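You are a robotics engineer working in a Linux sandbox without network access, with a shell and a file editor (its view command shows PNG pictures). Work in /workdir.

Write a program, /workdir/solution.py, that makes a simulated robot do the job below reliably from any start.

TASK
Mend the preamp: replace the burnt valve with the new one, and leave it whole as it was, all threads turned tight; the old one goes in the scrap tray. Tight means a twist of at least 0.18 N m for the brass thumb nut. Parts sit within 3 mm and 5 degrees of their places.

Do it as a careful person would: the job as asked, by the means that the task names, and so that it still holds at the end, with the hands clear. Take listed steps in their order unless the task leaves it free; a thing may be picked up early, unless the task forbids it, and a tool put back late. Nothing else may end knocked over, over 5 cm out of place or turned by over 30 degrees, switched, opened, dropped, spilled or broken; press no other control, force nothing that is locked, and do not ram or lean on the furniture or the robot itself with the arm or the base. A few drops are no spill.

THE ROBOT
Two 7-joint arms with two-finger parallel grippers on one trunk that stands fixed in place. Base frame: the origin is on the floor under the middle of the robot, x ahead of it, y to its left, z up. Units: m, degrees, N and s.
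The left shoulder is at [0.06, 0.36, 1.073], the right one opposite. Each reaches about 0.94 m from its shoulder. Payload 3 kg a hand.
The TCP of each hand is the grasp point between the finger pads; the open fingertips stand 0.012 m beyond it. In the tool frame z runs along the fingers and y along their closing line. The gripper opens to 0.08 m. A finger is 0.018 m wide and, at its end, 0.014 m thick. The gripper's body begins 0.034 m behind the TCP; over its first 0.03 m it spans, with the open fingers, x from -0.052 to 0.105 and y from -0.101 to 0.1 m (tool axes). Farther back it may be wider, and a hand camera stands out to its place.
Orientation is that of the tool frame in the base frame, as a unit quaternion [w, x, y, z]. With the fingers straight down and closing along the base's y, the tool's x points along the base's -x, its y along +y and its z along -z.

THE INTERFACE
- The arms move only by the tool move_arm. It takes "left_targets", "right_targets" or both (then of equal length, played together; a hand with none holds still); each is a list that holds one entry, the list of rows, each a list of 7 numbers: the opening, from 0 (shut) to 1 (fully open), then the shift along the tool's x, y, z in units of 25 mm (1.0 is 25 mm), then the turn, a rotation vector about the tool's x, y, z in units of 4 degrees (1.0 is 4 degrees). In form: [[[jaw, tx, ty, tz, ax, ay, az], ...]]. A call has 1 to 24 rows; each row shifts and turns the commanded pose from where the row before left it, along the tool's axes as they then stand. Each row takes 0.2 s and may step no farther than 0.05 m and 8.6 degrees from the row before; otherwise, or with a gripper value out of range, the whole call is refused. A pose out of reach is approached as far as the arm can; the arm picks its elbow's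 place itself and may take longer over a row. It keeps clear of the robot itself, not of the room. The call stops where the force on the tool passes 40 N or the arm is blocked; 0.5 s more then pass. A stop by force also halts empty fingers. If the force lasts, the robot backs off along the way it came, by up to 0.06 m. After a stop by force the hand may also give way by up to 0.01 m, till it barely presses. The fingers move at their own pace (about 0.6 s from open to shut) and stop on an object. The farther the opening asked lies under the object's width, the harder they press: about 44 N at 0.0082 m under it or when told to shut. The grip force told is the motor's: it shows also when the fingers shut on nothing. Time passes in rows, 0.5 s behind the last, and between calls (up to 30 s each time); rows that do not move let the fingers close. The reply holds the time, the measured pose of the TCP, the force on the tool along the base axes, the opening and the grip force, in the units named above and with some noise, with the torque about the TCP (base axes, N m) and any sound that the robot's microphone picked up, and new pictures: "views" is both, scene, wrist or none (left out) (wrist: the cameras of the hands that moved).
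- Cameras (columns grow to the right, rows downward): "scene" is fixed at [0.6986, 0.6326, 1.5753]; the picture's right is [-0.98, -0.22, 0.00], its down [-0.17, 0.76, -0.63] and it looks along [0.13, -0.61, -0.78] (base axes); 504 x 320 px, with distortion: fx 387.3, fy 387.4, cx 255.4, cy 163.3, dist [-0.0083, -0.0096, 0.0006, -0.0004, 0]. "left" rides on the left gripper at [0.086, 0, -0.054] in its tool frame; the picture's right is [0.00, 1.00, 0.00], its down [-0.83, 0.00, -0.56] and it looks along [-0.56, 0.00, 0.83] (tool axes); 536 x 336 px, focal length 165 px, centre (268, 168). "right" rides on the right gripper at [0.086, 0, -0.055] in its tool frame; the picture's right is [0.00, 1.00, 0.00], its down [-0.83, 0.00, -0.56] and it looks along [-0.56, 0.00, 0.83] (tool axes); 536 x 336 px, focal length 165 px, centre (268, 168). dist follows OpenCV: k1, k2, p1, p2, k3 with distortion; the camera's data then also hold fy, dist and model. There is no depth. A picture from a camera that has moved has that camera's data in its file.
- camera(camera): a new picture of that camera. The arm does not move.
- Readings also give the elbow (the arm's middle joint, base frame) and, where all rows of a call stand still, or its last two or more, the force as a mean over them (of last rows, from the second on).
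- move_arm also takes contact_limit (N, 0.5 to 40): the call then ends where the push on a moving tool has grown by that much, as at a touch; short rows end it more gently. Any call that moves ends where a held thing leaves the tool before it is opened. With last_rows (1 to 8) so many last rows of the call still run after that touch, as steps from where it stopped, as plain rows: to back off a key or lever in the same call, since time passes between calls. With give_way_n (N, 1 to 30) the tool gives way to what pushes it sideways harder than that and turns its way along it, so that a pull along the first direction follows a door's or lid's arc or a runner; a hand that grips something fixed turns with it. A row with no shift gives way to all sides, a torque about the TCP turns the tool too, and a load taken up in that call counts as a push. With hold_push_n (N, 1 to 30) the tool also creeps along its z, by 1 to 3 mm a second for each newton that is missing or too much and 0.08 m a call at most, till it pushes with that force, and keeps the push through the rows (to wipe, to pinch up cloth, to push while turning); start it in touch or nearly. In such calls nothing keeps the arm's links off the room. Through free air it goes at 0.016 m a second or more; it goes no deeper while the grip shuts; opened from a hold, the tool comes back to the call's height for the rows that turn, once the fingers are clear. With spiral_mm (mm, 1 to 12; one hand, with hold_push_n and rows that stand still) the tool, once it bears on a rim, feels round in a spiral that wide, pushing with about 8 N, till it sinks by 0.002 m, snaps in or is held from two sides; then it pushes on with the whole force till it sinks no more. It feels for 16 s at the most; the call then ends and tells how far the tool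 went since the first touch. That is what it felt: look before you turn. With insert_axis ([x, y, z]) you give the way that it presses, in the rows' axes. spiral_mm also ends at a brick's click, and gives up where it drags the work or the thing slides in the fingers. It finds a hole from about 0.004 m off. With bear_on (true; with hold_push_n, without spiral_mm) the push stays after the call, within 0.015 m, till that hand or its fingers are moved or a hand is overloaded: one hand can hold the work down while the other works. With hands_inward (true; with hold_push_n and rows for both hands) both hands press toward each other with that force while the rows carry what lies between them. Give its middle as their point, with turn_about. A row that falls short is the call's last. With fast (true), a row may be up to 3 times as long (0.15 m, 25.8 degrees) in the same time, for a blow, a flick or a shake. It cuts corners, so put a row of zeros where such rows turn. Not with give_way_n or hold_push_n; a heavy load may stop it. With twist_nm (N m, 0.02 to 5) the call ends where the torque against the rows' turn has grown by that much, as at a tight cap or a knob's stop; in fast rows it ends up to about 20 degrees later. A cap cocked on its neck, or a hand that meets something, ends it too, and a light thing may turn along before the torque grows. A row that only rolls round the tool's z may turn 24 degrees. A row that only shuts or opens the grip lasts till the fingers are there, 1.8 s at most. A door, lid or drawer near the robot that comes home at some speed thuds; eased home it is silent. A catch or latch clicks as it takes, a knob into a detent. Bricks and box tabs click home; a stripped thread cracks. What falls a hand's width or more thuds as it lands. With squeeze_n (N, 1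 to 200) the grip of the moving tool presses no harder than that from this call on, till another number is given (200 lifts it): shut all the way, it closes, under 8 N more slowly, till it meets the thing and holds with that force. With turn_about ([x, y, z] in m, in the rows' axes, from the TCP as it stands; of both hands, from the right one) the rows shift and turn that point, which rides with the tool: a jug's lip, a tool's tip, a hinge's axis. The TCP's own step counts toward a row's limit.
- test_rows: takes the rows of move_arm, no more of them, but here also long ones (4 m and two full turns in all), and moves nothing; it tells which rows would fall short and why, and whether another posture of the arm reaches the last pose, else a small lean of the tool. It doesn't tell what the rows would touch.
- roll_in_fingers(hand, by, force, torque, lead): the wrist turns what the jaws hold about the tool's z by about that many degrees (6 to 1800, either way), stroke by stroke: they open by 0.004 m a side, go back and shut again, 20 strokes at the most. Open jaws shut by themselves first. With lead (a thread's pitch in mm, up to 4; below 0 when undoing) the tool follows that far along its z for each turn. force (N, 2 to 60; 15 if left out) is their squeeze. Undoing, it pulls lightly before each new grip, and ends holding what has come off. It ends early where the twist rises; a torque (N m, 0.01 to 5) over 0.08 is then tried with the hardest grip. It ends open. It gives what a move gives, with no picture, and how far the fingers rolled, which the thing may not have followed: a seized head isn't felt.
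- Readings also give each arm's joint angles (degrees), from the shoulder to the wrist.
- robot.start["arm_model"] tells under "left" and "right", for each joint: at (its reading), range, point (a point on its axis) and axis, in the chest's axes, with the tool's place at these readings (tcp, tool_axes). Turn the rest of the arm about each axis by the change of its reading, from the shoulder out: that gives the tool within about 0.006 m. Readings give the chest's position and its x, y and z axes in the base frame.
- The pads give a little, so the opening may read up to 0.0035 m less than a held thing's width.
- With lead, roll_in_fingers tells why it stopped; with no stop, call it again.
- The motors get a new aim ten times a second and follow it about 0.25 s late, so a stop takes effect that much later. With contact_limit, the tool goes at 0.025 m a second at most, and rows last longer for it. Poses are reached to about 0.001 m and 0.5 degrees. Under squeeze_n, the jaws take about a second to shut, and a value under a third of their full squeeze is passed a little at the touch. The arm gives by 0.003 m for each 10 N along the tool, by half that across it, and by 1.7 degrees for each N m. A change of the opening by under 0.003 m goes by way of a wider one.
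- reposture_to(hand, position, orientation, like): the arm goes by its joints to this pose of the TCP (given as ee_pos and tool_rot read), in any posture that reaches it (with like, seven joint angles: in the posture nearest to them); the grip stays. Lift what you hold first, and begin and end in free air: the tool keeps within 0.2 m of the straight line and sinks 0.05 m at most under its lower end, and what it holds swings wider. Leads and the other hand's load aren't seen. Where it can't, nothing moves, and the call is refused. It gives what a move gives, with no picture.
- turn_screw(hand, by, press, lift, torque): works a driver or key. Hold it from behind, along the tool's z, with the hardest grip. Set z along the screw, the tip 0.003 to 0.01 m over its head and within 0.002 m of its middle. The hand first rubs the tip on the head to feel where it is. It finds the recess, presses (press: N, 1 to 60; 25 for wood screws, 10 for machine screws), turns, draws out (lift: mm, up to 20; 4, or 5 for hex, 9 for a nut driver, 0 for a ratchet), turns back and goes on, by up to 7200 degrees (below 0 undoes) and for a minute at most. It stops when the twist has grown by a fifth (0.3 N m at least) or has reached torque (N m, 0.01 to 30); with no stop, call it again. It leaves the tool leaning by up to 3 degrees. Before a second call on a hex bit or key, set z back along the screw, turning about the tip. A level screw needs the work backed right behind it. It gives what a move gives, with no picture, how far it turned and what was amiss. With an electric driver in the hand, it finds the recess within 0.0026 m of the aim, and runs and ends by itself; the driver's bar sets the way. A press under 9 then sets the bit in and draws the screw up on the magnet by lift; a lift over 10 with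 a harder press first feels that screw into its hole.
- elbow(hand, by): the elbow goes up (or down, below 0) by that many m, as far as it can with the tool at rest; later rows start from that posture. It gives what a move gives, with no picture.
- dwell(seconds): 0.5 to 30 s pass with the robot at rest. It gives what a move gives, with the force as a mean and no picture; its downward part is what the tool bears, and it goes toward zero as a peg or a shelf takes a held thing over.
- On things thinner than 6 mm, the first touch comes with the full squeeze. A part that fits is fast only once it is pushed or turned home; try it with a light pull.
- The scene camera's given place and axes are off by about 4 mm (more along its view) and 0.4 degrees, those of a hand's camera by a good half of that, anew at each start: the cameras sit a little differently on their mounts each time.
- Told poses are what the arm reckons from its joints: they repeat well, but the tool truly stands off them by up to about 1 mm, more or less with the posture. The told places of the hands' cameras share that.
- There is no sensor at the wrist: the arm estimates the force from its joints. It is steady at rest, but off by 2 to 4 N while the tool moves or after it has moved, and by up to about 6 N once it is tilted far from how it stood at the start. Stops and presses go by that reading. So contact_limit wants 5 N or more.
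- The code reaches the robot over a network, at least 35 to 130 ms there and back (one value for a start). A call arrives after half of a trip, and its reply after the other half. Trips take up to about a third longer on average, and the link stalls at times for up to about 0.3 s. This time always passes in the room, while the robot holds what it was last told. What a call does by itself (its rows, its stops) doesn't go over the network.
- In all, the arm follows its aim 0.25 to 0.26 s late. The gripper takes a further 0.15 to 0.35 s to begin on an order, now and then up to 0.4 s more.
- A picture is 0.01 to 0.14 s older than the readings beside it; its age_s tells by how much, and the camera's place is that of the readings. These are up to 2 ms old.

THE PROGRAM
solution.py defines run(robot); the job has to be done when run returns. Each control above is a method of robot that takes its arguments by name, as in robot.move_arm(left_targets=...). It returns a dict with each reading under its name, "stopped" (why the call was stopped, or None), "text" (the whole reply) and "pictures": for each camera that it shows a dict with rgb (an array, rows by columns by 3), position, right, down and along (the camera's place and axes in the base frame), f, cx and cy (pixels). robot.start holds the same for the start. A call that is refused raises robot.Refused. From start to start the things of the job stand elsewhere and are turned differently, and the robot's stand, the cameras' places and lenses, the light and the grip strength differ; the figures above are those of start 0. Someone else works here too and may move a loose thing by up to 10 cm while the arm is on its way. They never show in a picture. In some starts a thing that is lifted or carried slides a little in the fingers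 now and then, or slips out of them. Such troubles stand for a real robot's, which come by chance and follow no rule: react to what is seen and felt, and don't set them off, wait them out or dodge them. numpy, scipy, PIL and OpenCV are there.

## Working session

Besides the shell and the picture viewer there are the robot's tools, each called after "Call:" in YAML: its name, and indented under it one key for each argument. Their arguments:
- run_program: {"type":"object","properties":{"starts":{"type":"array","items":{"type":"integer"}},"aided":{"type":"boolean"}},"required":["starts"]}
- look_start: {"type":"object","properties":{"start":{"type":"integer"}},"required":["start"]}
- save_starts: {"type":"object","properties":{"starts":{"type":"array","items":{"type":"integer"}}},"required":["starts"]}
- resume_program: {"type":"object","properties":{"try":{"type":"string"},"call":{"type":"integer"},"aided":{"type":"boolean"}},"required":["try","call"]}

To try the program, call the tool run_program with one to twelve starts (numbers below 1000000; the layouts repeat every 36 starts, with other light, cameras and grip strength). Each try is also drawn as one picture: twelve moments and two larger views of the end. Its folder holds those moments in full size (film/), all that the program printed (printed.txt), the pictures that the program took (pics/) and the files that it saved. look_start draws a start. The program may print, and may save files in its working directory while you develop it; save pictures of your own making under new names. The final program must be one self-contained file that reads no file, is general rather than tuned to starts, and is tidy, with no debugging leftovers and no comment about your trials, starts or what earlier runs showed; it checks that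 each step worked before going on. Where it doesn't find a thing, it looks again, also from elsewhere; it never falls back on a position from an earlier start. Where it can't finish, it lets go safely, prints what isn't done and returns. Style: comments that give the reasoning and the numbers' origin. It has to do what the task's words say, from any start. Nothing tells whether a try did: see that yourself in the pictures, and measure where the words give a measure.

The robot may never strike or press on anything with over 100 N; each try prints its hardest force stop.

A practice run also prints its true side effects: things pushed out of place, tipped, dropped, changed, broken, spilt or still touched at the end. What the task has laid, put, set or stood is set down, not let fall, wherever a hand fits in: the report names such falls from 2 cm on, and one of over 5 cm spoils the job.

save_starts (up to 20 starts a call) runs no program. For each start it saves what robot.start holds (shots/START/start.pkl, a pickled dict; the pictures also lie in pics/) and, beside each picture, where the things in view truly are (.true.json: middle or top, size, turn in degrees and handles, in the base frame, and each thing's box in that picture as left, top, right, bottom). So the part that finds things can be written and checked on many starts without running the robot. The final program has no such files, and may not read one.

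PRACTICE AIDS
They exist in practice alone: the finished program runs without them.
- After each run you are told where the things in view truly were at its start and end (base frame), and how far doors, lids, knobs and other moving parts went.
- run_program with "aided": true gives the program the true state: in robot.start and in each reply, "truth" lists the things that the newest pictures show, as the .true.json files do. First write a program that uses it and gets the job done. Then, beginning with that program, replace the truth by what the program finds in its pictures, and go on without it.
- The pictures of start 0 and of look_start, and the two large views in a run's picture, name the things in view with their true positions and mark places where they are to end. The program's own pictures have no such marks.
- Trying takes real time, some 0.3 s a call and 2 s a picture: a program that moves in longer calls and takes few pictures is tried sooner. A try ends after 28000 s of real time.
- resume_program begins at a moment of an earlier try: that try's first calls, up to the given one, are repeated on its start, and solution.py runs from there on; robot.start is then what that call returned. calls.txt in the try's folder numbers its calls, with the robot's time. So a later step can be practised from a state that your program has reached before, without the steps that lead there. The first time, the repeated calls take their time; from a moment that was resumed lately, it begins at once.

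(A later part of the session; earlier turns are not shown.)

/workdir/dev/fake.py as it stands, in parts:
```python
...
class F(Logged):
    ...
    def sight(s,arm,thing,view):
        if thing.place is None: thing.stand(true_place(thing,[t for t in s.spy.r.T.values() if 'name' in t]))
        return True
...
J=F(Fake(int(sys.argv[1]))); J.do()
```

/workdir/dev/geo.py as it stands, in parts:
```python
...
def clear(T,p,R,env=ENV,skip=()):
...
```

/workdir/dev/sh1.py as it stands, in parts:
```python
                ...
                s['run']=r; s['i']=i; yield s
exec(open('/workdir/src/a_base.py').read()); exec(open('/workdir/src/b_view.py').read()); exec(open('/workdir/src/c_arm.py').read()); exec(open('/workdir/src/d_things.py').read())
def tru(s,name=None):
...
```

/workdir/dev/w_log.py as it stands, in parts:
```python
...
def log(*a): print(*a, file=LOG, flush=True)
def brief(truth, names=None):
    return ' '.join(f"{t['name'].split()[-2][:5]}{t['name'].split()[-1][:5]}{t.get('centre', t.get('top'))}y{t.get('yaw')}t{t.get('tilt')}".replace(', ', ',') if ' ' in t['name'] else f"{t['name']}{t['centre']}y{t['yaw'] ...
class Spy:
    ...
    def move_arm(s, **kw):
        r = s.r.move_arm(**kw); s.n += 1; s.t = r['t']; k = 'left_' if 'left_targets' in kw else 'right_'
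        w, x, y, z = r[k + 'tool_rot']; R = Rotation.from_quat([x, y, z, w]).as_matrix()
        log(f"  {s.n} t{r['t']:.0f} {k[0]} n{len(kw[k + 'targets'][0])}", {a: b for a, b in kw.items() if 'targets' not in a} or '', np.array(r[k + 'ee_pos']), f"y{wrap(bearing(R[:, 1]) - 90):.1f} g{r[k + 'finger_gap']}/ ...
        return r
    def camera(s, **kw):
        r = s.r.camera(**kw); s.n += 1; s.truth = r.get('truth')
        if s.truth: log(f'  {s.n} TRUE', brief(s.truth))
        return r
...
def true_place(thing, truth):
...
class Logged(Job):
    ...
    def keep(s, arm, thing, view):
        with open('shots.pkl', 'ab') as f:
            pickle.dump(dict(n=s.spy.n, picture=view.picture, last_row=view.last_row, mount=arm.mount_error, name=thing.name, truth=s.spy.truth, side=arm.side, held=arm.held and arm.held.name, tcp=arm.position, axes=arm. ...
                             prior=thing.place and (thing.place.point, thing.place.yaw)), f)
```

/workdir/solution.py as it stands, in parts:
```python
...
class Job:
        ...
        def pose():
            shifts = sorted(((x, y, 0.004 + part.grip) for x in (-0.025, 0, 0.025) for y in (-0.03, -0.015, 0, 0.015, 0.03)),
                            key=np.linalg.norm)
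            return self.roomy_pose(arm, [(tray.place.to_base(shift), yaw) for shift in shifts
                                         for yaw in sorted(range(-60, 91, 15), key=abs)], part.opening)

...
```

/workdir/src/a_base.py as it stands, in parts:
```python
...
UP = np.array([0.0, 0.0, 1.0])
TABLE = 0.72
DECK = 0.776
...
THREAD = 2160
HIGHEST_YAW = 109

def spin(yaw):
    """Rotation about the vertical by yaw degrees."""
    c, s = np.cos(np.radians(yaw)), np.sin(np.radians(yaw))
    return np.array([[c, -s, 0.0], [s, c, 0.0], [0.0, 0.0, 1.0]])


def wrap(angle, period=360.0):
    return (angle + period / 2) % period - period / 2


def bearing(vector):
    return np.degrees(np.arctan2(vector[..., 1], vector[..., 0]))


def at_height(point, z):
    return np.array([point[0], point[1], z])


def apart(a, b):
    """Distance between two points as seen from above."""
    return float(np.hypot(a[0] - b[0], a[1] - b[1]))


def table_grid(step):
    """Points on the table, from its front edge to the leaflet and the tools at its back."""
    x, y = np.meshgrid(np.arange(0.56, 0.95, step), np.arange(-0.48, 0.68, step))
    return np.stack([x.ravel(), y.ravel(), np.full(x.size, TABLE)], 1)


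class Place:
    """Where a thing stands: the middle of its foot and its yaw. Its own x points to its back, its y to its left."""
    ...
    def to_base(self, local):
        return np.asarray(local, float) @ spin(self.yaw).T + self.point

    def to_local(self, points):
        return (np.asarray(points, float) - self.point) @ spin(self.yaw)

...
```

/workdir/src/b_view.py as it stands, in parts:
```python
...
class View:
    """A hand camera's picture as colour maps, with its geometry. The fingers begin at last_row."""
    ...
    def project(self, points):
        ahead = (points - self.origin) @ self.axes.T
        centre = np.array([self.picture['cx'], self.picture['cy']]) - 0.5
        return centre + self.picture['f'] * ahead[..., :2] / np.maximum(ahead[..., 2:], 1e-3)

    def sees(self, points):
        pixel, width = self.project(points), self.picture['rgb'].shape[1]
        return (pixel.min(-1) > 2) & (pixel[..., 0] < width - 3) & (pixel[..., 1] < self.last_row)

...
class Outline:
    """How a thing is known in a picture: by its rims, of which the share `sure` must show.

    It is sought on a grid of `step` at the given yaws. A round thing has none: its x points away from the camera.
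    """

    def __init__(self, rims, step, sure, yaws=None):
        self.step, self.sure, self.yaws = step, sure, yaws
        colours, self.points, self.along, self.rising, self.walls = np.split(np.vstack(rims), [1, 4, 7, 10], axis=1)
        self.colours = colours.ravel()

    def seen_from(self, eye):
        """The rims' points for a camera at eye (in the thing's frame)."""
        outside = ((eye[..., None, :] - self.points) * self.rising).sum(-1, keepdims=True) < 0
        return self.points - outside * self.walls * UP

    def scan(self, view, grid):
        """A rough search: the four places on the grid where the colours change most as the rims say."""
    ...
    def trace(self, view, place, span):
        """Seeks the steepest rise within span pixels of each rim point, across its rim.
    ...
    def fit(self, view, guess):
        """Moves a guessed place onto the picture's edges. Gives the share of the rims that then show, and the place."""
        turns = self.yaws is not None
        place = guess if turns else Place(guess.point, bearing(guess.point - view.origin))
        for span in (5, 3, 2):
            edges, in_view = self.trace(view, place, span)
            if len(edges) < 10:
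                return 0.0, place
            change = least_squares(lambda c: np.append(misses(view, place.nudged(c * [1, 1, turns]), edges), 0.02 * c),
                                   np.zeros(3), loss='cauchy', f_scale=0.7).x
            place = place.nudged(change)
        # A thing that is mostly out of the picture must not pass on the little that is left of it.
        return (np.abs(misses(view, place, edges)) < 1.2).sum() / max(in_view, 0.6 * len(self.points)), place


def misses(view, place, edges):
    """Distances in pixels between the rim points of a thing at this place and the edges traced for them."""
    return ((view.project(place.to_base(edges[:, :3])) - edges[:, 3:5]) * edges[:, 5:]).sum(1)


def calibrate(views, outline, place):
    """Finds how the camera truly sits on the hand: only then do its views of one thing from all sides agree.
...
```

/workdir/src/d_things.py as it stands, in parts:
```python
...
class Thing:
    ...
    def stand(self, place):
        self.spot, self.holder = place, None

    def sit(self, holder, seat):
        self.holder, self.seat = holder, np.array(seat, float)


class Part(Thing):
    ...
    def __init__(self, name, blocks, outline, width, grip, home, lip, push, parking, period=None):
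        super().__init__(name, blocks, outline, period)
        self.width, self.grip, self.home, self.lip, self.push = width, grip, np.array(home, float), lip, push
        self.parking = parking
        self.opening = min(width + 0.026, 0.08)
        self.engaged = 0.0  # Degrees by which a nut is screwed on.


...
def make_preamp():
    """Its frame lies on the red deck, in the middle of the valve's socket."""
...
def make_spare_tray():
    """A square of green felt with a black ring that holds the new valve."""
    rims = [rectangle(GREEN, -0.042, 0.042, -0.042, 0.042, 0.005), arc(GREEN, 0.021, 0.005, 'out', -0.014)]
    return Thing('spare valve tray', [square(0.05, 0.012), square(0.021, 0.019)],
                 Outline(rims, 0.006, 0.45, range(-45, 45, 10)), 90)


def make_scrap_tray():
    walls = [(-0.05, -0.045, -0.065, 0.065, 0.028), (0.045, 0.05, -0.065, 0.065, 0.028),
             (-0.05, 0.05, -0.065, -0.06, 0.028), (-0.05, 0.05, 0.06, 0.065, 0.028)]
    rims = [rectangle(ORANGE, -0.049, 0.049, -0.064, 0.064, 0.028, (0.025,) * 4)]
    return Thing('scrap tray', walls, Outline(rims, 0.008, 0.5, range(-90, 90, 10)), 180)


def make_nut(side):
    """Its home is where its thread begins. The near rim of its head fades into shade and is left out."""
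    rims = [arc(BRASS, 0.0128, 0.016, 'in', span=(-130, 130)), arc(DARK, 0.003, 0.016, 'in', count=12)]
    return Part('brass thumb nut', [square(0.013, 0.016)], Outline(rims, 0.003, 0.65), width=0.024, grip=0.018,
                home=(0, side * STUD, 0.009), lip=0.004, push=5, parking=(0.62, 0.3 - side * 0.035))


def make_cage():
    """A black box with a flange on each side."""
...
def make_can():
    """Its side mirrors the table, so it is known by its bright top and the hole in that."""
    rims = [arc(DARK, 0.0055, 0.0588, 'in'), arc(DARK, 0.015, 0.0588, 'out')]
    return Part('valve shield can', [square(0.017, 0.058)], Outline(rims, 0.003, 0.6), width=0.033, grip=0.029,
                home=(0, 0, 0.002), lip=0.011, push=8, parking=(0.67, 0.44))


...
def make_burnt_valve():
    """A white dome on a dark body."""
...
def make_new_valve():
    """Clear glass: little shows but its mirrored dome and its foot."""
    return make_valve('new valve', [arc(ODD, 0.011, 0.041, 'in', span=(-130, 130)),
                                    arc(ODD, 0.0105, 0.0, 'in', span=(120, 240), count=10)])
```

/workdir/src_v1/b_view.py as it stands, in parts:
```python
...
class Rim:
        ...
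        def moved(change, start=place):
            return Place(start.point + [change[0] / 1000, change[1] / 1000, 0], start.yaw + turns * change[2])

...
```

```bash
cd /workdir; python - <<'E'
s=open('/workdir/src/b_view.py').read()
s=s.replace('''    It is sought on a grid of `step` at the given yaws. A round thing has none: its x points away from the camera.
    """

    def __init__(self, rims, step, sure, yaws=None):
        self.step, self.sure, self.yaws = step, sure, yaws''','''    It is sought on a grid of `step` at the given yaws. A round thing has none: its x points away from the camera.
    `slack` widens the tolerances, for a thing that need not be placed closely.
    """

    def __init__(self, rims, step, sure, yaws=None, slack=1):
        self.step, self.sure, self.yaws, self.slack = step, sure, yaws, slack''')
s=s.replace("self.trace(view, place, span)\n            if len","self.trace(view, place, span * self.slack)\n            if len").replace("loss='cauchy', f_scale=0.7).x","loss='cauchy', f_scale=0.7 * self.slack).x")
s=s.replace('''        # A thing that is mostly out of the picture must not pass on the little that is left of it.
        return (np.abs(misses(view, place, edges)) < 1.2).sum() / max(in_view, 0.6 * len(self.points)), place''','''        hits = (np.abs(misses(view, place, edges)) < 1.2 * self.slack).sum()
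        # A thing that is mostly out of the picture must not pass on the little that is left of it.
        return hits / max(in_view, 0.6 * len(self.points)), place''')
open('/workdir/src/b_view.py','w').write(s)
s=open('/workdir/src/d_things.py').read()
s=s.replace("Outline(rims, 0.008, 0.5, range(-90, 90, 10))","Outline(rims, 0.008, 0.6, range(-90, 90, 10), slack=2)")
s=s.replace("        self.engaged = 0.0  # Degrees by which a nut is screwed on.\n","        self.engaged = 0.0  # For a nut: by how many degrees it is screwed on.\n")
open('/workdir/src/d_things.py','w').write(s)
E
cat > src/c_arm.py <<'E'


# ---------------------------------------------------------------- The arms ----

class Setback(Exception):
    """A step did not work; it can be tried again."""


def tool_axes(yaw, lean):
    """Fingers down, the hand's camera looking along yaw; lean swings the fingertips that way too."""
    return spin(yaw) @ Rotation.from_euler('y', -lean, degrees=True).as_matrix() @ np.diag([-1.0, 1.0, -1.0])


def plate(x0, x1, y0, y1, z):
    """A level rectangle as points, close enough together that no stud or wall slips between them unseen."""
    xs, ys = (np.linspace(a, b, int(abs(b - a) / 0.012) + 2) for a, b in ((x0, x1), (y0, y1)))
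    return np.array([(x, y, z) for x in xs for y in ys])


class Arm:
    """One arm. Rows are steps from the pose last commanded, so that pose (the aim) is kept beside the measured one."""

    def __init__(self, robot, side, rest):
        self.robot, self.side, self.rest = robot, side, np.array(rest)
        self.shoulder = np.array([0.06, 0.36 if side == 'left' else -0.36, 1.073])
        self.mount_error = np.zeros(6)
        self.held, self.held_yaw, self.dropped = None, 0.0, None
        self.yaw, self.lean, self.sounds = 0.0, 0.0, []
        self.read(robot.start)
        self.jaw = min(self.gap, 0.08)
        self.adopt_measured()

    def read(self, reply):
        w, x, y, z = reply[self.side + '_tool_rot']
        self.position, self.axes = np.array(reply[self.side + '_ee_pos']), Rotation.from_quat([x, y, z, w]).as_matrix()
        self.gap, self.torque = reply[self.side + '_finger_gap'], reply[self.side + '_torque'][2]
        self.stopped = reply.get('stopped') or ''
        self.sounds += [sound for sound in ('pop', 'snap', 'crash') if sound in str(reply.get('heard'))]

    def adopt_measured(self):
        self.aim, self.aim_axes = self.position.copy(), self.axes
        self.yaw += wrap(bearing(self.axes[:, 1]) - 90 - self.yaw)

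    def reaches(self, point, yaw):
        """The wrist lies 0.21 m behind the TCP and, by the arm's model, gets 0.79 m from the shoulder."""
        return np.linalg.norm(point - 0.21 * tool_axes(yaw, self.lean)[:, 2] - self.shoulder) < 0.79

    def underside(self, jaw):
        """Points on the underside of the hand and of its load, from the TCP, with the hand at yaw 0."""
        hand = [plate(-0.02, 0.02, -0.103, 0.103, -0.034),  # The bar on which the fingers run.
                plate(-0.052, -0.029, -0.021, 0.021, -0.045),  # The housing behind it.
                plate(0.064, 0.106, -0.021, 0.021, -0.038)]  # The camera.
        for side in (1, -1):
            hand += [plate(-0.009, 0.009, side * jaw / 2, side * (jaw / 2 + 0.015), 0.012),
                     plate(-0.011, 0.011, side * jaw / 2, side * (jaw / 2 + 0.027), -0.007)]
        points = [np.vstack(hand) @ tool_axes(0, self.lean).T]
        if self.held:
            # Counted 5 mm short, so that the pose in which it stands on its foot is a free one.
            points += [plate(*block[:4], 0.005 - self.held.grip) @ spin(self.held_yaw).T for block in self.held.blocks]
        return np.vstack(points)

    def row_to(self, jaw, point, yaw):
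        """The row that takes the aim to this pose. A tilt too large for one row is left for the next ones."""
        turn = np.degrees(Rotation.from_matrix(self.aim_axes.T @ tool_axes(yaw, self.lean)).as_rotvec())
        if np.hypot(*turn[:2]) > 1e-6:
            turn *= min(1.0, 8.5 / np.linalg.norm(turn))
        shift = self.aim_axes.T @ (point - self.aim)
        self.aim_axes = self.aim_axes @ Rotation.from_rotvec(np.radians(turn)).as_matrix()
        self.jaw, self.aim, self.yaw = jaw, np.array(point), yaw
        return np.round([jaw / 0.08, *shift / 0.025, *turn / 4], 9).tolist()

    def play(self, way, **options):
        """Goes through (jaw, point, yaw) waypoints, a row each. Tells whether a stop ended that early."""
        for first in range(0, len(way), 24):
            start, rows = self.aim, [self.row_to(*waypoint) for waypoint in way[first:first + 24]]
            try:
                self.read(self.robot.move_arm(**{self.side + '_targets': [rows]}, **options))
            except self.robot.Refused as refusal:
                self.adopt_measured()
                raise Setback(f'a move was refused: {refusal}')
            fell_short = np.linalg.norm(self.position - self.aim) > 0.008 or \
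                Rotation.from_matrix(self.axes.T @ self.aim_axes).magnitude() > np.radians(3)
            # After a touch the robot keeps its aim on the line of the rows; after other stops it takes the true pose.
            if "on the row's line" in self.stopped:
                course = self.aim - start
                self.aim = start + course * ((self.position - start) @ course) / (course @ course + 1e-12)
            elif self.stopped or fell_short or 'hold_push_n' in options:
                self.adopt_measured()
            if self.held and (self.gap < self.held.width - 0.008 or 'left the tool' in self.stopped):
                self.held, self.dropped = None, self.held
                raise Setback(f'the {self.dropped.name} slipped out of the fingers')
            if self.stopped:
                return True
        return False

    def move(self, point=None, yaw=None, jaw=None, step=0.035, turn=7.0, **options):
        """A straight move, in rows of at most step m and turn degrees; what is left out stays as it is."""
        point = self.aim if point is None else np.asarray(point, float)
        yaw, jaw = self.yaw if yaw is None else yaw, self.jaw if jaw is None else jaw
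        tilt = np.degrees(Rotation.from_matrix(self.aim_axes.T @ tool_axes(self.yaw, self.lean)).magnitude())
        rows = max(np.linalg.norm(point - self.aim) / step, (abs(yaw - self.yaw) + tilt) / turn)
        shares = np.linspace(0, 1, max(1, int(np.ceil(rows - 1e-3))) + 1)[1:]
        return self.play([(jaw, self.aim + s * (point - self.aim), self.yaw + s * (yaw - self.yaw)) for s in shares],
                         **options)

    def touch_down(self, lowest):
        """Sinks at 10 mm a second till it touches; 5 N is the least that the force estimate can tell."""
        return self.move(at_height(self.aim, lowest), step=0.002, contact_limit=5)

    def press(self, force, **options):
        self.play([(self.jaw, self.aim, self.yaw)] * 2, hold_push_n=force, **options)

    def look(self):
        picture = self.robot.camera(camera=self.side)['pictures'][self.side]
        view = View(picture, picture['rgb'].shape[0], self.mount_error)
        view.last_row = view.project(self.position + self.axes @ [0.011, 0, 0.014])[1]
        return view
E
cat > src/e_job.py <<'E'


# ---------------------------------------------------------------- The job ----

class Job:
    def __init__(self, robot):
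        self.left, self.right = Arm(robot, 'left', (0.58, 0.42, 1.0)), Arm(robot, 'right', (0.52, -0.4, 1.02))
        self.preamp, self.spare_tray, self.scrap_tray = make_preamp(), make_spare_tray(), make_scrap_tray()
        self.nuts, self.cage, self.can = [make_nut(1), make_nut(-1)], make_cage(), make_can()
        self.burnt, self.new = make_burnt_valve(), make_new_valve()
        self.things = [self.preamp, self.spare_tray, self.scrap_tray,
                       *self.nuts, self.cage, self.can, self.burnt, self.new]

    # ---- Moving among the things ----

    def floor(self, arm, points, yaws, jaw, margin, skip=None):
        """For each pose, the lowest TCP height that keeps hand and load over everything within margin of them."""
        under = arm.underside(jaw)
        turned = np.stack([under @ spin(yaw).T for yaw in yaws]) + np.asarray(points)[:, None]
        floor = np.full(len(turned), TABLE - under[:, 2].min())
        for thing in self.things:
            if thing.place is None or thing in (skip, arm.held):
                continue
            x, y, _ = np.moveaxis(thing.place.to_local(turned), -1, 0)
            for front, back, right, left, top in thing.blocks:
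                near = (x > front - margin) & (x < back + margin) & (y > right - margin) & (y < left + margin)
                floor = np.maximum(floor, np.where(near, thing.place.point[2] + top - under[:, 2], 0).max(1))
        return floor

    def travel(self, arm, point, yaw, jaw=None):
        """Up, across and down, 2 cm clear of all things but no higher: a valve would not survive a long fall.

        It ends over point if the hand would come nearer than that to something there.
        """
        jaw = arm.jaw if jaw is None else jaw
        points, yaws = np.linspace(arm.aim, point, 40), np.linspace(arm.yaw, yaw, 40)
        floor = self.floor(arm, points, yaws, max(jaw, arm.jaw), 0.02) + 0.02
        end = at_height(point, max(point[2], floor[-1]))
        legs = [(at_height(arm.aim, max(floor.max(), arm.aim[2])), arm.yaw, arm.jaw),
                (at_height(end, max(floor.max(), end[2])), yaw, jaw), (end, yaw, jaw)]
        for leg in legs:
            if np.linalg.norm(leg[0] - arm.aim) > 1e-4 or leg[1:] != (arm.yaw, arm.jaw):
                if arm.move(*leg):
                    raise Setback(f'the {arm.side} hand met something on its way')

    def roomy_pose(self, arm, poses, jaw, skip=None):
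        """The first of these (point, yaw) poses with room for the hand; less room will do only if none has more."""
        poses = [pose for pose in poses if arm.reaches(*pose)]
        if poses:
            points, yaws = map(np.array, zip(*poses))
            for margin in (0.025, 0.015, 0.008, 0.003):
                free = self.floor(arm, points, yaws, jaw, margin, skip) < points[:, 2] - 0.001
                if free.any():
                    return poses[free.argmax()]
        raise Setback(f'there is no room for the {arm.side} hand')

    def rest(self, arm):
        self.travel(arm, arm.rest, 0)

    def ground(self, points):
        """The height on which a loose part would stand at each of these points."""
        x, y, _ = self.preamp.place.to_local(points).T
        return np.where((x > -0.041) & (x < 0.108) & (y > -0.145) & (y < 0.105), DECK, TABLE)

    # ---- Finding the things ----

    def find(self, thing, view, centre, reach, sure):
        """A thing's place by a picture, or None. It is tried where it was last seen, then within reach of centre."""
        def best_of(guesses, least):
            fits = [thing.outline.fit(view, guess) for guess in guesses]
            fits = [fit for fit in fits if fit[0] >= least and not self.is_twin(thing, fit[1], view)]
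            return max(fits, key=lambda fit: fit[0])[1] if fits else None

        place = best_of([thing.place] if thing.place else [], thing.outline.sure)
        if place is None:
            grid = table_grid(thing.outline.step)
            grid[:, 2] = self.ground(grid) if isinstance(thing, Part) else DECK if thing is self.preamp else TABLE
            grid = grid[view.sees(grid) & (np.linalg.norm((grid - centre)[:, :2], axis=1) < reach)]
            place = best_of(thing.outline.scan(view, grid) if len(grid) else [], sure)
        if place and thing.place:
            # Of the yaws that look alike, it has most likely kept the one nearest to what it had.
            place.yaw = thing.place.yaw + (wrap(place.yaw - thing.place.yaw, thing.period) if thing.period else 0)
        return place

    def is_twin(self, thing, place, view):
        """Whether what was taken for one nut is the other one, which may stand at another height."""
        tops = [view.project(nut.place.point + 0.016 * UP) for nut in self.nuts if nut is not thing and nut.place]
        return thing in self.nuts and any(apart(top, view.project(place.point + 0.016 * UP)) < 10 for top in tops)

    def look_for(self, arm, wanted=None):
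        """Takes a picture and notes where wanted stands, and any loose thing nearby that has been moved.

        Tells whether wanted was seen.
        """
        view = arm.look()
        reach = 1.2 * (view.origin[2] - TABLE)  # Farther out the view is too flat.
        for thing in self.things:
            if thing is not wanted and thing.spot and not thing.holder and apart(thing.spot.point, arm.aim) < reach:
                # A passing glance is less exact than a close look, so only a plain move counts.
                place = self.find(thing, view, thing.spot.point, 0.11, 0.75)
                if place and apart(place.point, thing.spot.point) > 0.02:
                    thing.stand(place)
        place = wanted and self.find(wanted, view, arm.aim, reach, wanted.outline.sure)
        if place:
            wanted.stand(place)
        return place is not None

    def search(self, arm, thing):
        """Looks for a thing from one lookout after another, the nearest to its last known place first."""
        lookouts = [np.array([x, y, 0.91]) for x in (0.61, 0.73, 0.85) for y in np.arange(-0.35, 0.66, 0.125)]
        near = thing.place.point if thing.place else arm.aim
        for point in sorted(lookouts, key=lambda point: apart(point, near)):
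            if arm.reaches(point, 0):
                self.travel(arm, point, 0)
                if self.look_for(arm, thing):
                    return
        raise Setback(f'the {thing.name} was not found')

    def locate(self, arm, thing, viewpoint):
        """Looks at a thing from close by, again and again until it stands where it was last seen."""
        for _ in range(6):
            before = thing.place
            self.travel(arm, *viewpoint())
            if not self.look_for(arm, thing):
                self.search(arm, thing)
            elif apart(before.point, thing.place.point) < 0.006 and abs(before.yaw - thing.place.yaw) < 5:
                return
        raise Setback(f'the {thing.name} does not keep its place')

    def locate_preamp(self, jaw=None):
        """From over the socket three edges of the deck show, and none of its red sides."""
        preamp = self.preamp
        self.locate(self.left, preamp, lambda: (at_height(preamp.place.point, 0.85), preamp.place.yaw, jaw))

    def survey(self):
        """Finds the preamp and the trays, and calibrates the left hand's camera on the preamp's deck."""
        arm = self.left
        self.right.lean = 15  # Upright it would not reach the far side of the scrap tray.
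        self.right.move(self.right.rest, 0)
        arm.move((0.68, 0.13, 1.0), 0, 0.08)
        view = arm.look()
        for thing in (self.preamp, self.spare_tray, self.scrap_tray):
            thing.stand(self.find(thing, view, arm.aim, 0.5, thing.outline.sure))
        if not self.preamp.place:
            self.search(arm, self.preamp)
        for part in (*self.nuts, self.cage, self.can, self.burnt):
            part.sit(self.preamp, part.home)
        for nut in self.nuts:
            nut.engaged = THREAD
        if not self.spare_tray.place:
            self.search(arm, self.spare_tray)
        self.new.sit(self.spare_tray, IN_RING)
        if not self.scrap_tray.place:
            self.search(arm, self.scrap_tray)
        self.locate_preamp()
        place, views = self.preamp.place, [arm.look()]
        for turn in (60, 0, -90, -150):
            arm.move(at_height(place.point, 0.94), place.yaw + turn)
            views.append(arm.look())
        mount_error, miss = calibrate(views, self.preamp.outline, place)
        if miss > 0.8:
            raise Setback('the views of the preamp do not agree')
        arm.mount_error = mount_error

    # ---- Picking up and setting down ----

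    def grasp_pose(self, arm, part):
        """The cage is gripped across its flanges; a round part any way, with the hand as little turned as can be."""
        place = part.place
        point = place.point + part.grip * UP
        yaws = place.yaw + np.arange(-360, 361, part.period or 10)
        yaws = sorted(yaws[(yaws > -150) & (yaws < HIGHEST_YAW)], key=lambda yaw: abs(yaw - wrap(place.yaw, 60)))
        return self.roomy_pose(arm, [(point, yaw) for yaw in yaws], part.opening, part)

    def locate_part(self, arm, part):
        def viewpoint():
            point, yaw = self.grasp_pose(arm, part)
            return point + 0.07 * UP, yaw, part.opening

        if part.holder is self.preamp:
            self.locate_preamp(part.opening)
        else:
            self.locate(arm, part.holder or part, viewpoint)

    def close_on(self, arm, part, point, yaw, opening):
        self.travel(arm, point, yaw, opening)
        if arm.move(point, step=0.005, contact_limit=8):
            raise Setback(f'the fingers met something on the way to the {part.name}')
        arm.move(jaw=0)
        if abs(arm.gap - part.width) > 0.004:
            arm.move(jaw=opening)
            part.stand(part.place)  # It is not on its seat, if it had one, and must be sought by its own look.
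            raise Setback(f'the fingers missed the {part.name}')

    def pick(self, arm, part):
        self.locate_part(arm, part)
        point, yaw = self.grasp_pose(arm, part)
        self.close_on(arm, part, point, yaw, part.opening)
        arm.held, arm.held_yaw = part, part.place.yaw - yaw
        # Slowly till it is clear of its seat: a quick lift swings by a few mm, which would jam it there.
        if arm.move(point + 0.02 * UP, step=0.003, contact_limit=30):
            arm.move(point, step=0.003)
            arm.held = None
            arm.move(jaw=part.opening)
            raise Setback(f'the {part.name} is stuck')
        part.stand(None)

    def release(self, arm, foot):
        part, arm.held = arm.held, None
        part.stand(Place(at_height(arm.position, foot), arm.yaw + arm.held_yaw))
        arm.move(jaw=part.opening)

    def set_down(self, arm, point, yaw):
        """Feels the last 2 cm of the way down, as the part may have slid in the fingers, and lets go once it stands."""
        part = arm.held
        self.travel(arm, point, yaw)
        arm.move(point + 0.02 * UP, step=0.02)
        if not arm.touch_down(point[2] - 0.012):
            raise Setback(f'the {part.name} found nothing to stand on')
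        self.release(arm, point[2] - part.grip)

    def park(self, arm):
        """Stands the held part on a free patch of the table, after a look that nothing has been moved there."""
        part = arm.held
        spots = [np.array([x, y, TABLE + part.grip]) for x in np.arange(0.62, 0.75, 0.025)
                 for y in np.arange(-0.2, 0.6, 0.025)]
        poses = [(spot, 0) for spot in sorted(spots, key=lambda spot: apart(spot, part.parking))]
        self.travel(arm, self.roomy_pose(arm, poses, part.opening)[0] + 0.04 * UP, 0)
        self.look_for(arm)
        self.set_down(arm, *self.roomy_pose(arm, poses, part.opening))

    def take_off(self, part):
        self.pick(self.left, part)
        self.park(self.left)

    def scrap(self):
        """The scrap tray is out of the left arm's reach, so the right one fetches the valve from the table."""
        arm, part, tray = self.right, self.burnt, self.scrap_tray
        self.rest(self.left)
        self.pick(arm, part)
        self.locate(arm, tray, lambda: (tray.place.point + [-0.04, 0, 0.085], 0))
        shifts = [(x, y, 0.004 + part.grip) for x in (-0.025, 0, 0.025) for y in (-0.03, -0.015, 0, 0.015, 0.03)]
        poses = [(tray.place.to_base(shift), yaw) for shift in sorted(shifts, key=np.linalg.norm)
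                 for yaw in sorted(range(-60, 91, 15), key=abs)]
        self.set_down(arm, *self.roomy_pose(arm, poses, part.opening))
        part.sit(tray, tray.place.to_local(part.place.point))
        self.rest(arm)

    # ---- Fitting ----

    def lower_onto_seat(self, part, yaw, feel_round):
        """Brings the held part down on its seat, feeling for that if it lands on the lip. Tells how high it stands."""
        arm = self.left
        seat = self.preamp.place.to_base(part.home) + part.grip * UP
        self.travel(arm, seat, yaw)
        if not arm.move(seat + (part.lip + 0.008) * UP, step=0.005, contact_limit=8):
            arm.touch_down(seat[2] - 0.008)
        if feel_round or arm.position[2] - seat[2] > 0.55 * part.lip:
            arm.press(part.push, spiral_mm=4.5)
        else:
            arm.press(part.push)
        return arm.position[2] - seat[2]

    def fit(self, part):
        """Valve and can snap as they go home; the cage only comes to stand on the deck."""
        arm = self.left
        self.pick(arm, part)
        for attempt in range(2):
            self.locate_preamp()
            arm.sounds.clear()
            yaw = wrap(self.preamp.place.yaw - arm.held_yaw + 71, part.period or 360) - 71
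            height = self.lower_onto_seat(part, yaw, attempt > 0)
            if abs(height) < 0.5 * part.lip and (part is self.cage or arm.sounds[-1:] == ['snap']):
                self.release(arm, DECK)
                part.sit(self.preamp, part.home)
                return
            arm.move(arm.aim + 0.016 * UP, step=0.003)
        raise Setback(f'the {part.name} does not go home')

    # ---- The nuts ----

    def window(self, nut):
        """The yaws between which the hand can turn a nut without meeting the cage."""
        middle = self.preamp.place.yaw - 90 * np.sign(nut.home[1])
        return middle - 30, min(middle + 30, HIGHEST_YAW)

    def grip_nut(self, nut):
        """Grips a nut on its stud at the lower end of its window, which it gives."""
        self.locate_preamp(0.036)
        low, high = self.window(nut)
        self.close_on(self.left, nut, nut.place.point + nut.grip * UP, low, 0.036)
        return low, high

    def turn(self, nut, begin, end, degrees):
        """Turns a nut by strokes from one yaw to the other; the hand stands at the latter and ends there, shut."""
        arm = self.left
        yaws = np.linspace(begin, end, int(np.ceil(abs(end - begin) / 21)) + 1)
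        stroke = [(0.031, arm.aim, yaw) for yaw in yaws[::-1]] + [(0, arm.aim, yaw) for yaw in (*yaws, end)]
        for _ in range(int(np.ceil(degrees / (2 * abs(end - begin))))):
            if arm.play(stroke * 2) or abs(arm.gap - nut.width) > 0.004:
                raise Setback('the fingers lost the nut')
            nut.engaged = max(nut.engaged - 2 * (end - begin), 0)

    def lifts_off(self, nut):
        """Pulls lightly on the gripped nut. If its thread holds it, the hand comes back."""
        arm, point = self.left, self.left.aim
        arm.held, arm.held_yaw = nut, 0.0
        if not arm.move(point + 0.01 * UP, step=0.001, contact_limit=6):
            nut.stand(None)
            nut.engaged = 0
            return True
        arm.held = None
        nut.sit(self.preamp, nut.home)
        arm.move(point, step=0.002)
        return False

    def unscrew(self, nut):
        arm = self.left
        if not nut.holder:
            return self.take_off(nut)
        low, high = self.grip_nut(nut)
        arm.move(yaw=high, turn=4)
        self.turn(nut, low, high, nut.engaged)
        for _ in range(12):
            if self.lifts_off(nut):
                return self.park(arm)
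            self.turn(nut, low, high, 200)
        raise Setback('a nut does not come off')

    def start_thread(self, nut):
        """Sets the nut on its stud and gives it a first stroke, after which it must hold against a pull."""
        self.pick(self.left, nut)
        for attempt in range(3):
            self.locate_preamp()
            low, high = self.window(nut)
            if self.lower_onto_seat(nut, high, attempt > 0) < 0.5 * nut.lip + 0.002 * attempt:
                self.left.move(yaw=low, turn=6)
                if not self.lifts_off(nut):
                    nut.engaged = high - low
                    return low, high
        raise Setback('a nut does not take its thread')

    def screw_on(self, nut):
        arm = self.left
        low, high = self.grip_nut(nut) if nut.holder and nut.engaged else self.start_thread(nut)
        self.turn(nut, high, low, THREAD - 180 - nut.engaged)

        def stroke(twist):
            arm.move(jaw=0.031)
            arm.move(yaw=high)
            arm.move(jaw=0)
            return arm.move(yaw=low, turn=4, twist_nm=twist)

        if not any(stroke(0.35) for _ in range(int(720 / (high - low)))):
            raise Setback('a nut does not get tight')
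        for _ in range(4):
            stroke(0.55)
        arm.move(jaw=0.036)

    # ---- Setbacks ----

    def follow_fall(self, arm):
        """Finds the part that has slipped out of the fingers. Right over a seat it has most likely dropped back."""
        part, arm.dropped = arm.dropped, None
        home = self.preamp.place.to_base(part.home)
        foot = home if apart(arm.position, home) < 0.012 else at_height(arm.position, self.ground(arm.position))
        part.stand(Place(foot, arm.yaw + arm.held_yaw))
        if part is self.new and apart(foot, self.spare_tray.place.point) < 0.012:
            return part.sit(self.spare_tray, IN_RING)
        self.locate(arm, part, lambda: (part.place.point + (part.grip + 0.08) * UP, 0))
        if part in self.nuts and apart(part.place.point, home) < 0.004:
            part.sit(self.preamp, part.home)

    def recover(self):
        """Empties the hands: a held part is stood on the table, so that the next try grips it anew."""
        for arm in (self.right, self.left):
            if arm.dropped:
                self.follow_fall(arm)
            elif arm.held:
                self.park(arm)
            elif arm.jaw == 0:
                arm.move(jaw=min(arm.gap + 0.01, 0.08))
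        self.rest(self.right)

    def attempt(self, name, step):
        for again in range(5):
            try:
                if again:
                    self.recover()
                step()
                return True
            except Setback as setback:
                print(f'Setback in "{name}": {setback}.')
        return False

    # ---- The whole job ----

    def steps(self):
        """In the order of the preamp's leaflet: each part covers the next."""
        left, right = self.nuts
        return [('find the preamp and the trays', self.survey),
                ('take off the left nut', lambda: self.unscrew(left)),
                ('take off the right nut', lambda: self.unscrew(right)),
                ('take off the cage', lambda: self.take_off(self.cage)),
                ('take off the shield can', lambda: self.take_off(self.can)),
                ('pull the burnt valve', lambda: self.take_off(self.burnt)),
                ('put the burnt valve in the scrap tray', self.scrap),
                ('fit the new valve', lambda: self.fit(self.new)),
                ('fit the shield can', lambda: self.fit(self.can)),
                ('fit the cage', lambda: self.fit(self.cage)),
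                ('screw on the left nut', lambda: self.screw_on(left)),
                ('screw on the right nut', lambda: self.screw_on(right))]

    def clear_hands(self):
        self.recover()
        self.rest(self.left)

    def do(self):
        steps = self.steps()
        while steps and self.attempt(*steps[0]):
            steps.pop(0)
        self.attempt('clear the hands', self.clear_hands)
        print('Not done: ' + '; '.join(name for name, _ in steps) + '.' if steps else 'The preamp is mended.')
E
sed -i 's/^HIGHEST_YAW = 109/HIGHEST_YAW = 109\nIN_RING = (0, 0, 0.005)/' src/a_base.py
cat > dev/w_vis.py <<'E'
class Seen(Logged):
    def find(s, thing, view, centre, reach, sure):
        import time; t0 = time.process_time()
        place = super().find(thing, view, centre, reach, sure); wanted = sure == thing.outline.sure
        true = true_place(thing, s.spy.truth)
        if wanted or not place or apart(place.point, thing.place.point) > .02:
            if wanted or place: s.keep(s.left if view.picture is s.spy.last.get('left') else s.right, thing, view)
            e = f'err{np.round((place.point - true.point)[:2] * 1000, 1)} dy{wrap(place.yaw - true.yaw, thing.period or 1):.1f}' if place and true else ''
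            log(f'  {s.spy.n} SEE' if wanted else f'  {s.spy.n} glance', thing.name, place and (place.point, round(place.yaw, 1), round(thing.outline.fit(view, place)[0], 2)), e, f'cpu{time.process_time() - t0:.1f}')
        if place and thing.place and apart(place.point, thing.place.point) > .02: print(f'MOVED {thing.name} {thing.place.point} -> {place.point} n{s.spy.n} wanted={wanted} true {true and true.point}')
        return place
    def recover(s):
        d = [(a, a.dropped) for a in (s.left, s.right) if a.dropped]
        for a, part in d:
            s.spy.camera(camera='scene'); print('DROP', part.name, 'n', s.spy.n, 'hand', a.position, brief(s.spy.truth or [], [part.name]))
        log('== recover'); Job.recover(s)
def run(robot):
    job = Seen(robot)
    try: job.do()
    finally: job.spy.camera(camera='scene'); print('t', job.spy.t, 'calls', job.spy.n)
E
python - <<'E'
s=open('/workdir/dev/w_log.py').read()
s=s.replace("r = s.r.camera(**kw); s.n += 1;","r = s.r.camera(**kw); s.last = r['pictures']; s.n += 1;")
open('/workdir/dev/w_log.py','w').write(s)
E
dev/mk.sh dev/w_log.py dev/w_vis.py; cat dev/fake.py | head -40
```

```text
961 solution.py
# kinematic stand-in: catches coding errors and refused rows without the simulator
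import sys,pickle,os; sys.path.insert(0,'/workdir/dev')
import numpy as np
from scipy.spatial.transform import Rotation as Rot
src=open('/workdir/solution.py').read(); os.makedirs('/tmp/fk',exist_ok=True); os.chdir('/tmp/fk'); exec(src)
from vt import truth0
class Fake:
    class Refused(Exception): pass
    def __init__(s,k):
        s.start=pickle.load(open(f'/workdir/shots/{k}/start.pkl','rb')); s.st=dict(s.start); s.T=truth0(k); s.t=0
    def move_arm(s,**kw):
        k='left_' if 'left_targets' in kw else 'right_'; w,x,y,z=s.st[k+'tool_rot']; R=Rot.from_quat([x,y,z,w]).as_matrix(); p=np.array(s.st[k+'ee_pos'])
        rows=kw[k+'targets'][0]; assert 1<=len(rows)<=24
        for r in rows:
            r=np.array(r); assert 0<=r[0]<=1 and np.linalg.norm(r[1:4])<=2
            assert np.linalg.norm(r[4:])*4<=8.6 or (np.abs(r[1:6]).max()<1e-6 and abs(r[6])<=6),r
            p=p+R@r[1:4]*.025; R=R@Rot.from_rotvec(np.radians(r[4:]*4)).as_matrix()
        x,y,z,w=Rot.from_matrix(R).as_quat(); s.t+=len(rows)*.2+.6
        stop=None
        if kw.get('contact_limit')==5 and rows[0][3]>0: stop="x"; p=p+[0,0,0.008]
        if kw.get('contact_limit')==5 and rows[0][3]<0 and J.step.startswith('screw') or 'twist_nm' in kw: stop='y'
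        s.st.update({k+'ee_pos':p.tolist(),k+'tool_rot':[w,x,y,z],k+'finger_gap':r[0]*.08 or J.w,'t':s.t,'stopped':stop,'heard':'snap'}); return dict(s.st)
    def camera(s,camera): return dict(truth=[])
class F(Logged):
    def attempt(s,name,step):
        s.step=name; s.w=.054 if 'cage' in name else .033 if 'can' in name else .023; print(name,round(s.spy.t)); return super().attempt(name,step)
    def sight(s,arm,thing,view):
        if thing.place is None: thing.stand(true_place(thing,[t for t in s.spy.r.T.values() if 'name' in t]))
        return True
Arm.look=lambda s:None
calibrate=lambda v,r,p:(np.zeros(6),p,0)
J=F(Fake(int(sys.argv[1]))); J.do()
```

```bash
cd /workdir; python - <<'E'
s=open('dev/fake.py').read()
s=s.replace('''    def sight(s,arm,thing,view):
        if thing.place is None: thing.stand(true_place(thing,[t for t in s.spy.r.T.values() if 'name' in t]))
        return True
Arm.look=lambda s:None
calibrate=lambda v,r,p:(np.zeros(6),p,0)''','''    def find(s,thing,view,c,r,sure):
        return thing.place or true_place(thing,[t for t in s.spy.r.T.values() if 'name' in t]) or Place((.81,.33,TABLE))
    def lifts_off(s,nut):
        s.spy.r.hold=s.step.startswith('screw'); return super().lifts_off(nut)
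class V:
    def __init__(s,a): s.origin=a.position+.054*UP
Arm.look=lambda s:V(s)
calibrate=lambda v,r,p:(np.zeros(6),0)''').replace("kw.get('contact_limit')==5 and rows[0][3]<0 and J.step.startswith('screw')","kw.get('contact_limit')==6 and s.hold")
open('dev/fake.py','w').write(s)
E
for k in 0 14 22; do python dev/fake.py $k 2>&1 | tr '\n' ';' | cut -c1-900; echo; done
```

```text
find the preamp and the trays 0;take off the left nut 17;take off the right nut 123;take off the cage 232;take off the shield can 251;pull the burnt valve 273;put the burnt valve in the scrap tray 293;fit the new valve 321;fit the shield can 339;fit the cage 362;screw on the left nut 383;screw on the right nut 518;clear the hands 662;The preamp is mended.;

find the preamp and the trays 0;take off the left nut 16;take off the right nut 122;take off the cage 279;take off the shield can 298;pull the burnt valve 320;put the burnt valve in the scrap tray 340;fit the new valve 368;fit the shield can 389;fit the cage 412;screw on the left nut 440;screw on the right nut 578;clear the hands 752;The preamp is mended.;

find the preamp and the trays 0;take off the left nut 16;take off the right nut 123;take off the cage 227;take off the shield can 247;pull the burnt valve 268;put the burnt valve in the scrap tray 288;fit the new valve 316;fit the shield can 335;fit the cage 358;screw on the left nut 379;screw on the right nut 514;clear the hands 654;The preamp is mended.;
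```

Call:
run_program:
  starts: [14,33,50]
  aided: true

```text
start 14: the program ran to its end; ended at 1133 s after 399 calls; force stops 0; side effects: none; picture: runs/026_start14/film.png
truly, at the start (base frame, m): preamp middle [0.81, 0.103, 0.777], turned -70.0 degrees; valve cage middle [0.771, 0.11, 0.811], turned -70.0 degrees; new valve middle [0.799, 0.343, 0.75], turned -73.0 degrees; valve shield can middle [0.771, 0.11, 0.807], turned -70.0 degrees; brass thumb nut middle [0.749, 0.172, 0.787], turned -70.0 degrees; brass thumb nut middle [0.794, 0.048, 0.787], turned -70.0 degrees; scrap tray top [0.8, -0.131, 0.724], turned -82.0 degrees; preamp level knob middle [0.761, -0.002, 0.747], turned to 83.0 degrees (shut 0.0, open 300.0); scrap tray middle [0.8, -0.131, 0.734], turned -82.0 degrees; preamp bass knob middle [0.746, 0.04, 0.747], turned to 65.0 degrees (shut 0.0, open 300.0); spare valve tray middle [0.799, 0.343, 0.729], turned -73.0 degrees
truly, at the end (base frame, m): preamp middle [0.809, 0.104, 0.777], turned -71.0 degrees; valve cage middle [0.77, 0.11, 0.811], turned 110.0 degrees; valve shield can middle [0.77, 0.111, 0.807], turned -70.0 degrees; brass thumb nut middle [0.748, 0.173, 0.787], turned -43.0 degrees; brass thumb nut middle [0.792, 0.049, 0.787], turned 31.0 degrees; burnt valve middle [0.803, -0.131, 0.749], turned -90.0 degrees; scrap tray top [0.8, -0.131, 0.724], turned -82.0 degrees; spare valve tray middle [0.799, 0.343, 0.729], turned -73.0 degrees; preamp gain knob middle [0.728, 0.083, 0.747], turned to 47.0 degrees (shut 0.0, open 300.0)
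truly, parts that move: preamp level knob turns from 0 (shut) to 300 (open) degrees: 83 at the start, 83 to 83 on the way, 83 at the end; preamp bass knob turns from 0 (shut) to 300 (open) degrees: 65 at the start, 65 to 65 on the way, 65 at the end; preamp gain knob turns from 0 (shut) to 300 (open) degrees: 47 at the start, 47 to 47 on the way, 47 at the end
The preamp is mended.
t 1132.8 calls 399

start 33: the program ran to its end; ended at 1080 s after 398 calls; force stops 0; side effects: none; picture: runs/026_start33/film.png
truly, at the start (base frame, m): preamp middle [0.783, 0.085, 0.777], turned -74.0 degrees; valve cage middle [0.745, 0.096, 0.811], turned -74.0 degrees; new valve middle [0.808, 0.322, 0.75], turned -81.0 degrees; valve shield can middle [0.745, 0.096, 0.807], turned -74.0 degrees; brass thumb nut middle [0.727, 0.159, 0.787], turned -74.0 degrees; brass thumb nut middle [0.763, 0.032, 0.787], turned -74.0 degrees; scrap tray top [0.803, -0.145, 0.724], turned -102.0 degrees; preamp gain knob middle [0.702, 0.071, 0.747], turned to 47.0 degrees (shut 0.0, open 300.0); preamp level knob middle [0.726, -0.016, 0.747], turned to 83.0 degrees (shut 0.0, open 300.0)
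truly, at the end (base frame, m): preamp middle [0.783, 0.085, 0.777], turned -74.0 degrees; valve cage middle [0.745, 0.094, 0.811], turned -74.0 degrees; valve shield can middle [0.745, 0.096, 0.807], turned -74.0 degrees; brass thumb nut middle [0.727, 0.159, 0.787], turned -60.0 degrees; brass thumb nut middle [0.763, 0.032, 0.787], turned -36.0 degrees; burnt valve middle [0.816, -0.147, 0.749], turned -90.0 degrees; scrap tray top [0.803, -0.145, 0.724], turned -102.0 degrees; spare valve tray middle [0.808, 0.322, 0.729], turned -81.0 degrees; preamp gain knob middle [0.702, 0.071, 0.747], turned to 47.0 degrees (shut 0.0, open 300.0)
truly, parts that move: preamp gain knob turns from 0 (shut) to 300 (open) degrees: 47 at the start, 47 to 47 on the way, 47 at the end; preamp level knob turns from 0 (shut) to 300 (open) degrees: 83 at the start, 83 to 83 on the way, 83 at the end; preamp bass knob turns from 0 (shut) to 300 (open) degrees: 65 at the start, 65 to 65 on the way, 65 at the end
The preamp is mended.
t 1080.1 calls 398

start 50: the program ran to its end; ended at 1251 s after 444 calls; force stops 0; side effects: none; picture: runs/026_start50/film.png
truly, at the start (base frame, m): preamp middle [0.81, 0.103, 0.777], turned -70.0 degrees; valve cage middle [0.771, 0.11, 0.811], turned -70.0 degrees; new valve middle [0.799, 0.343, 0.75], turned -73.0 degrees; valve shield can middle [0.771, 0.11, 0.807], turned -70.0 degrees; brass thumb nut middle [0.749, 0.172, 0.787], turned -70.0 degrees; brass thumb nut middle [0.794, 0.048, 0.787], turned -70.0 degrees; scrap tray top [0.8, -0.132, 0.724], turned -82.0 degrees; preamp level knob middle [0.761, -0.003, 0.747], turned to 83.0 degrees (shut 0.0, open 300.0); preamp bass knob middle [0.746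, 0.04, 0.747], turned to 65.0 degrees (shut 0.0, open 300.0); scrap tray middle [0.8, -0.132, 0.734], turned -82.0 degrees
truly, at the end (base frame, m): preamp middle [0.81, 0.101, 0.777], turned -69.0 degrees; valve cage middle [0.771, 0.107, 0.811], turned 111.0 degrees; valve shield can middle [0.771, 0.108, 0.807], turned -69.0 degrees; brass thumb nut middle [0.748, 0.17, 0.787], turned -51.0 degrees; brass thumb nut middle [0.795, 0.046, 0.787], turned -38.0 degrees; burnt valve middle [0.802, -0.134, 0.749], turned -90.0 degrees; scrap tray top [0.8, -0.132, 0.724], turned -82.0 degrees; spare valve tray middle [0.799, 0.343, 0.729], turned -73.0 degrees
truly, parts that move: preamp level knob turns from 0 (shut) to 300 (open) degrees: 83 at the start, 83 to 83 on the way, 83 at the end; preamp bass knob turns from 0 (shut) to 300 (open) degrees: 65 at the start, 65 to 65 on the way, 65 at the end; preamp gain knob turns from 0 (shut) to 300 (open) degrees: 47 at the start, 47 to 47 on the way, 47 at the end
The preamp is mended.
t 1250.8 calls 444
```

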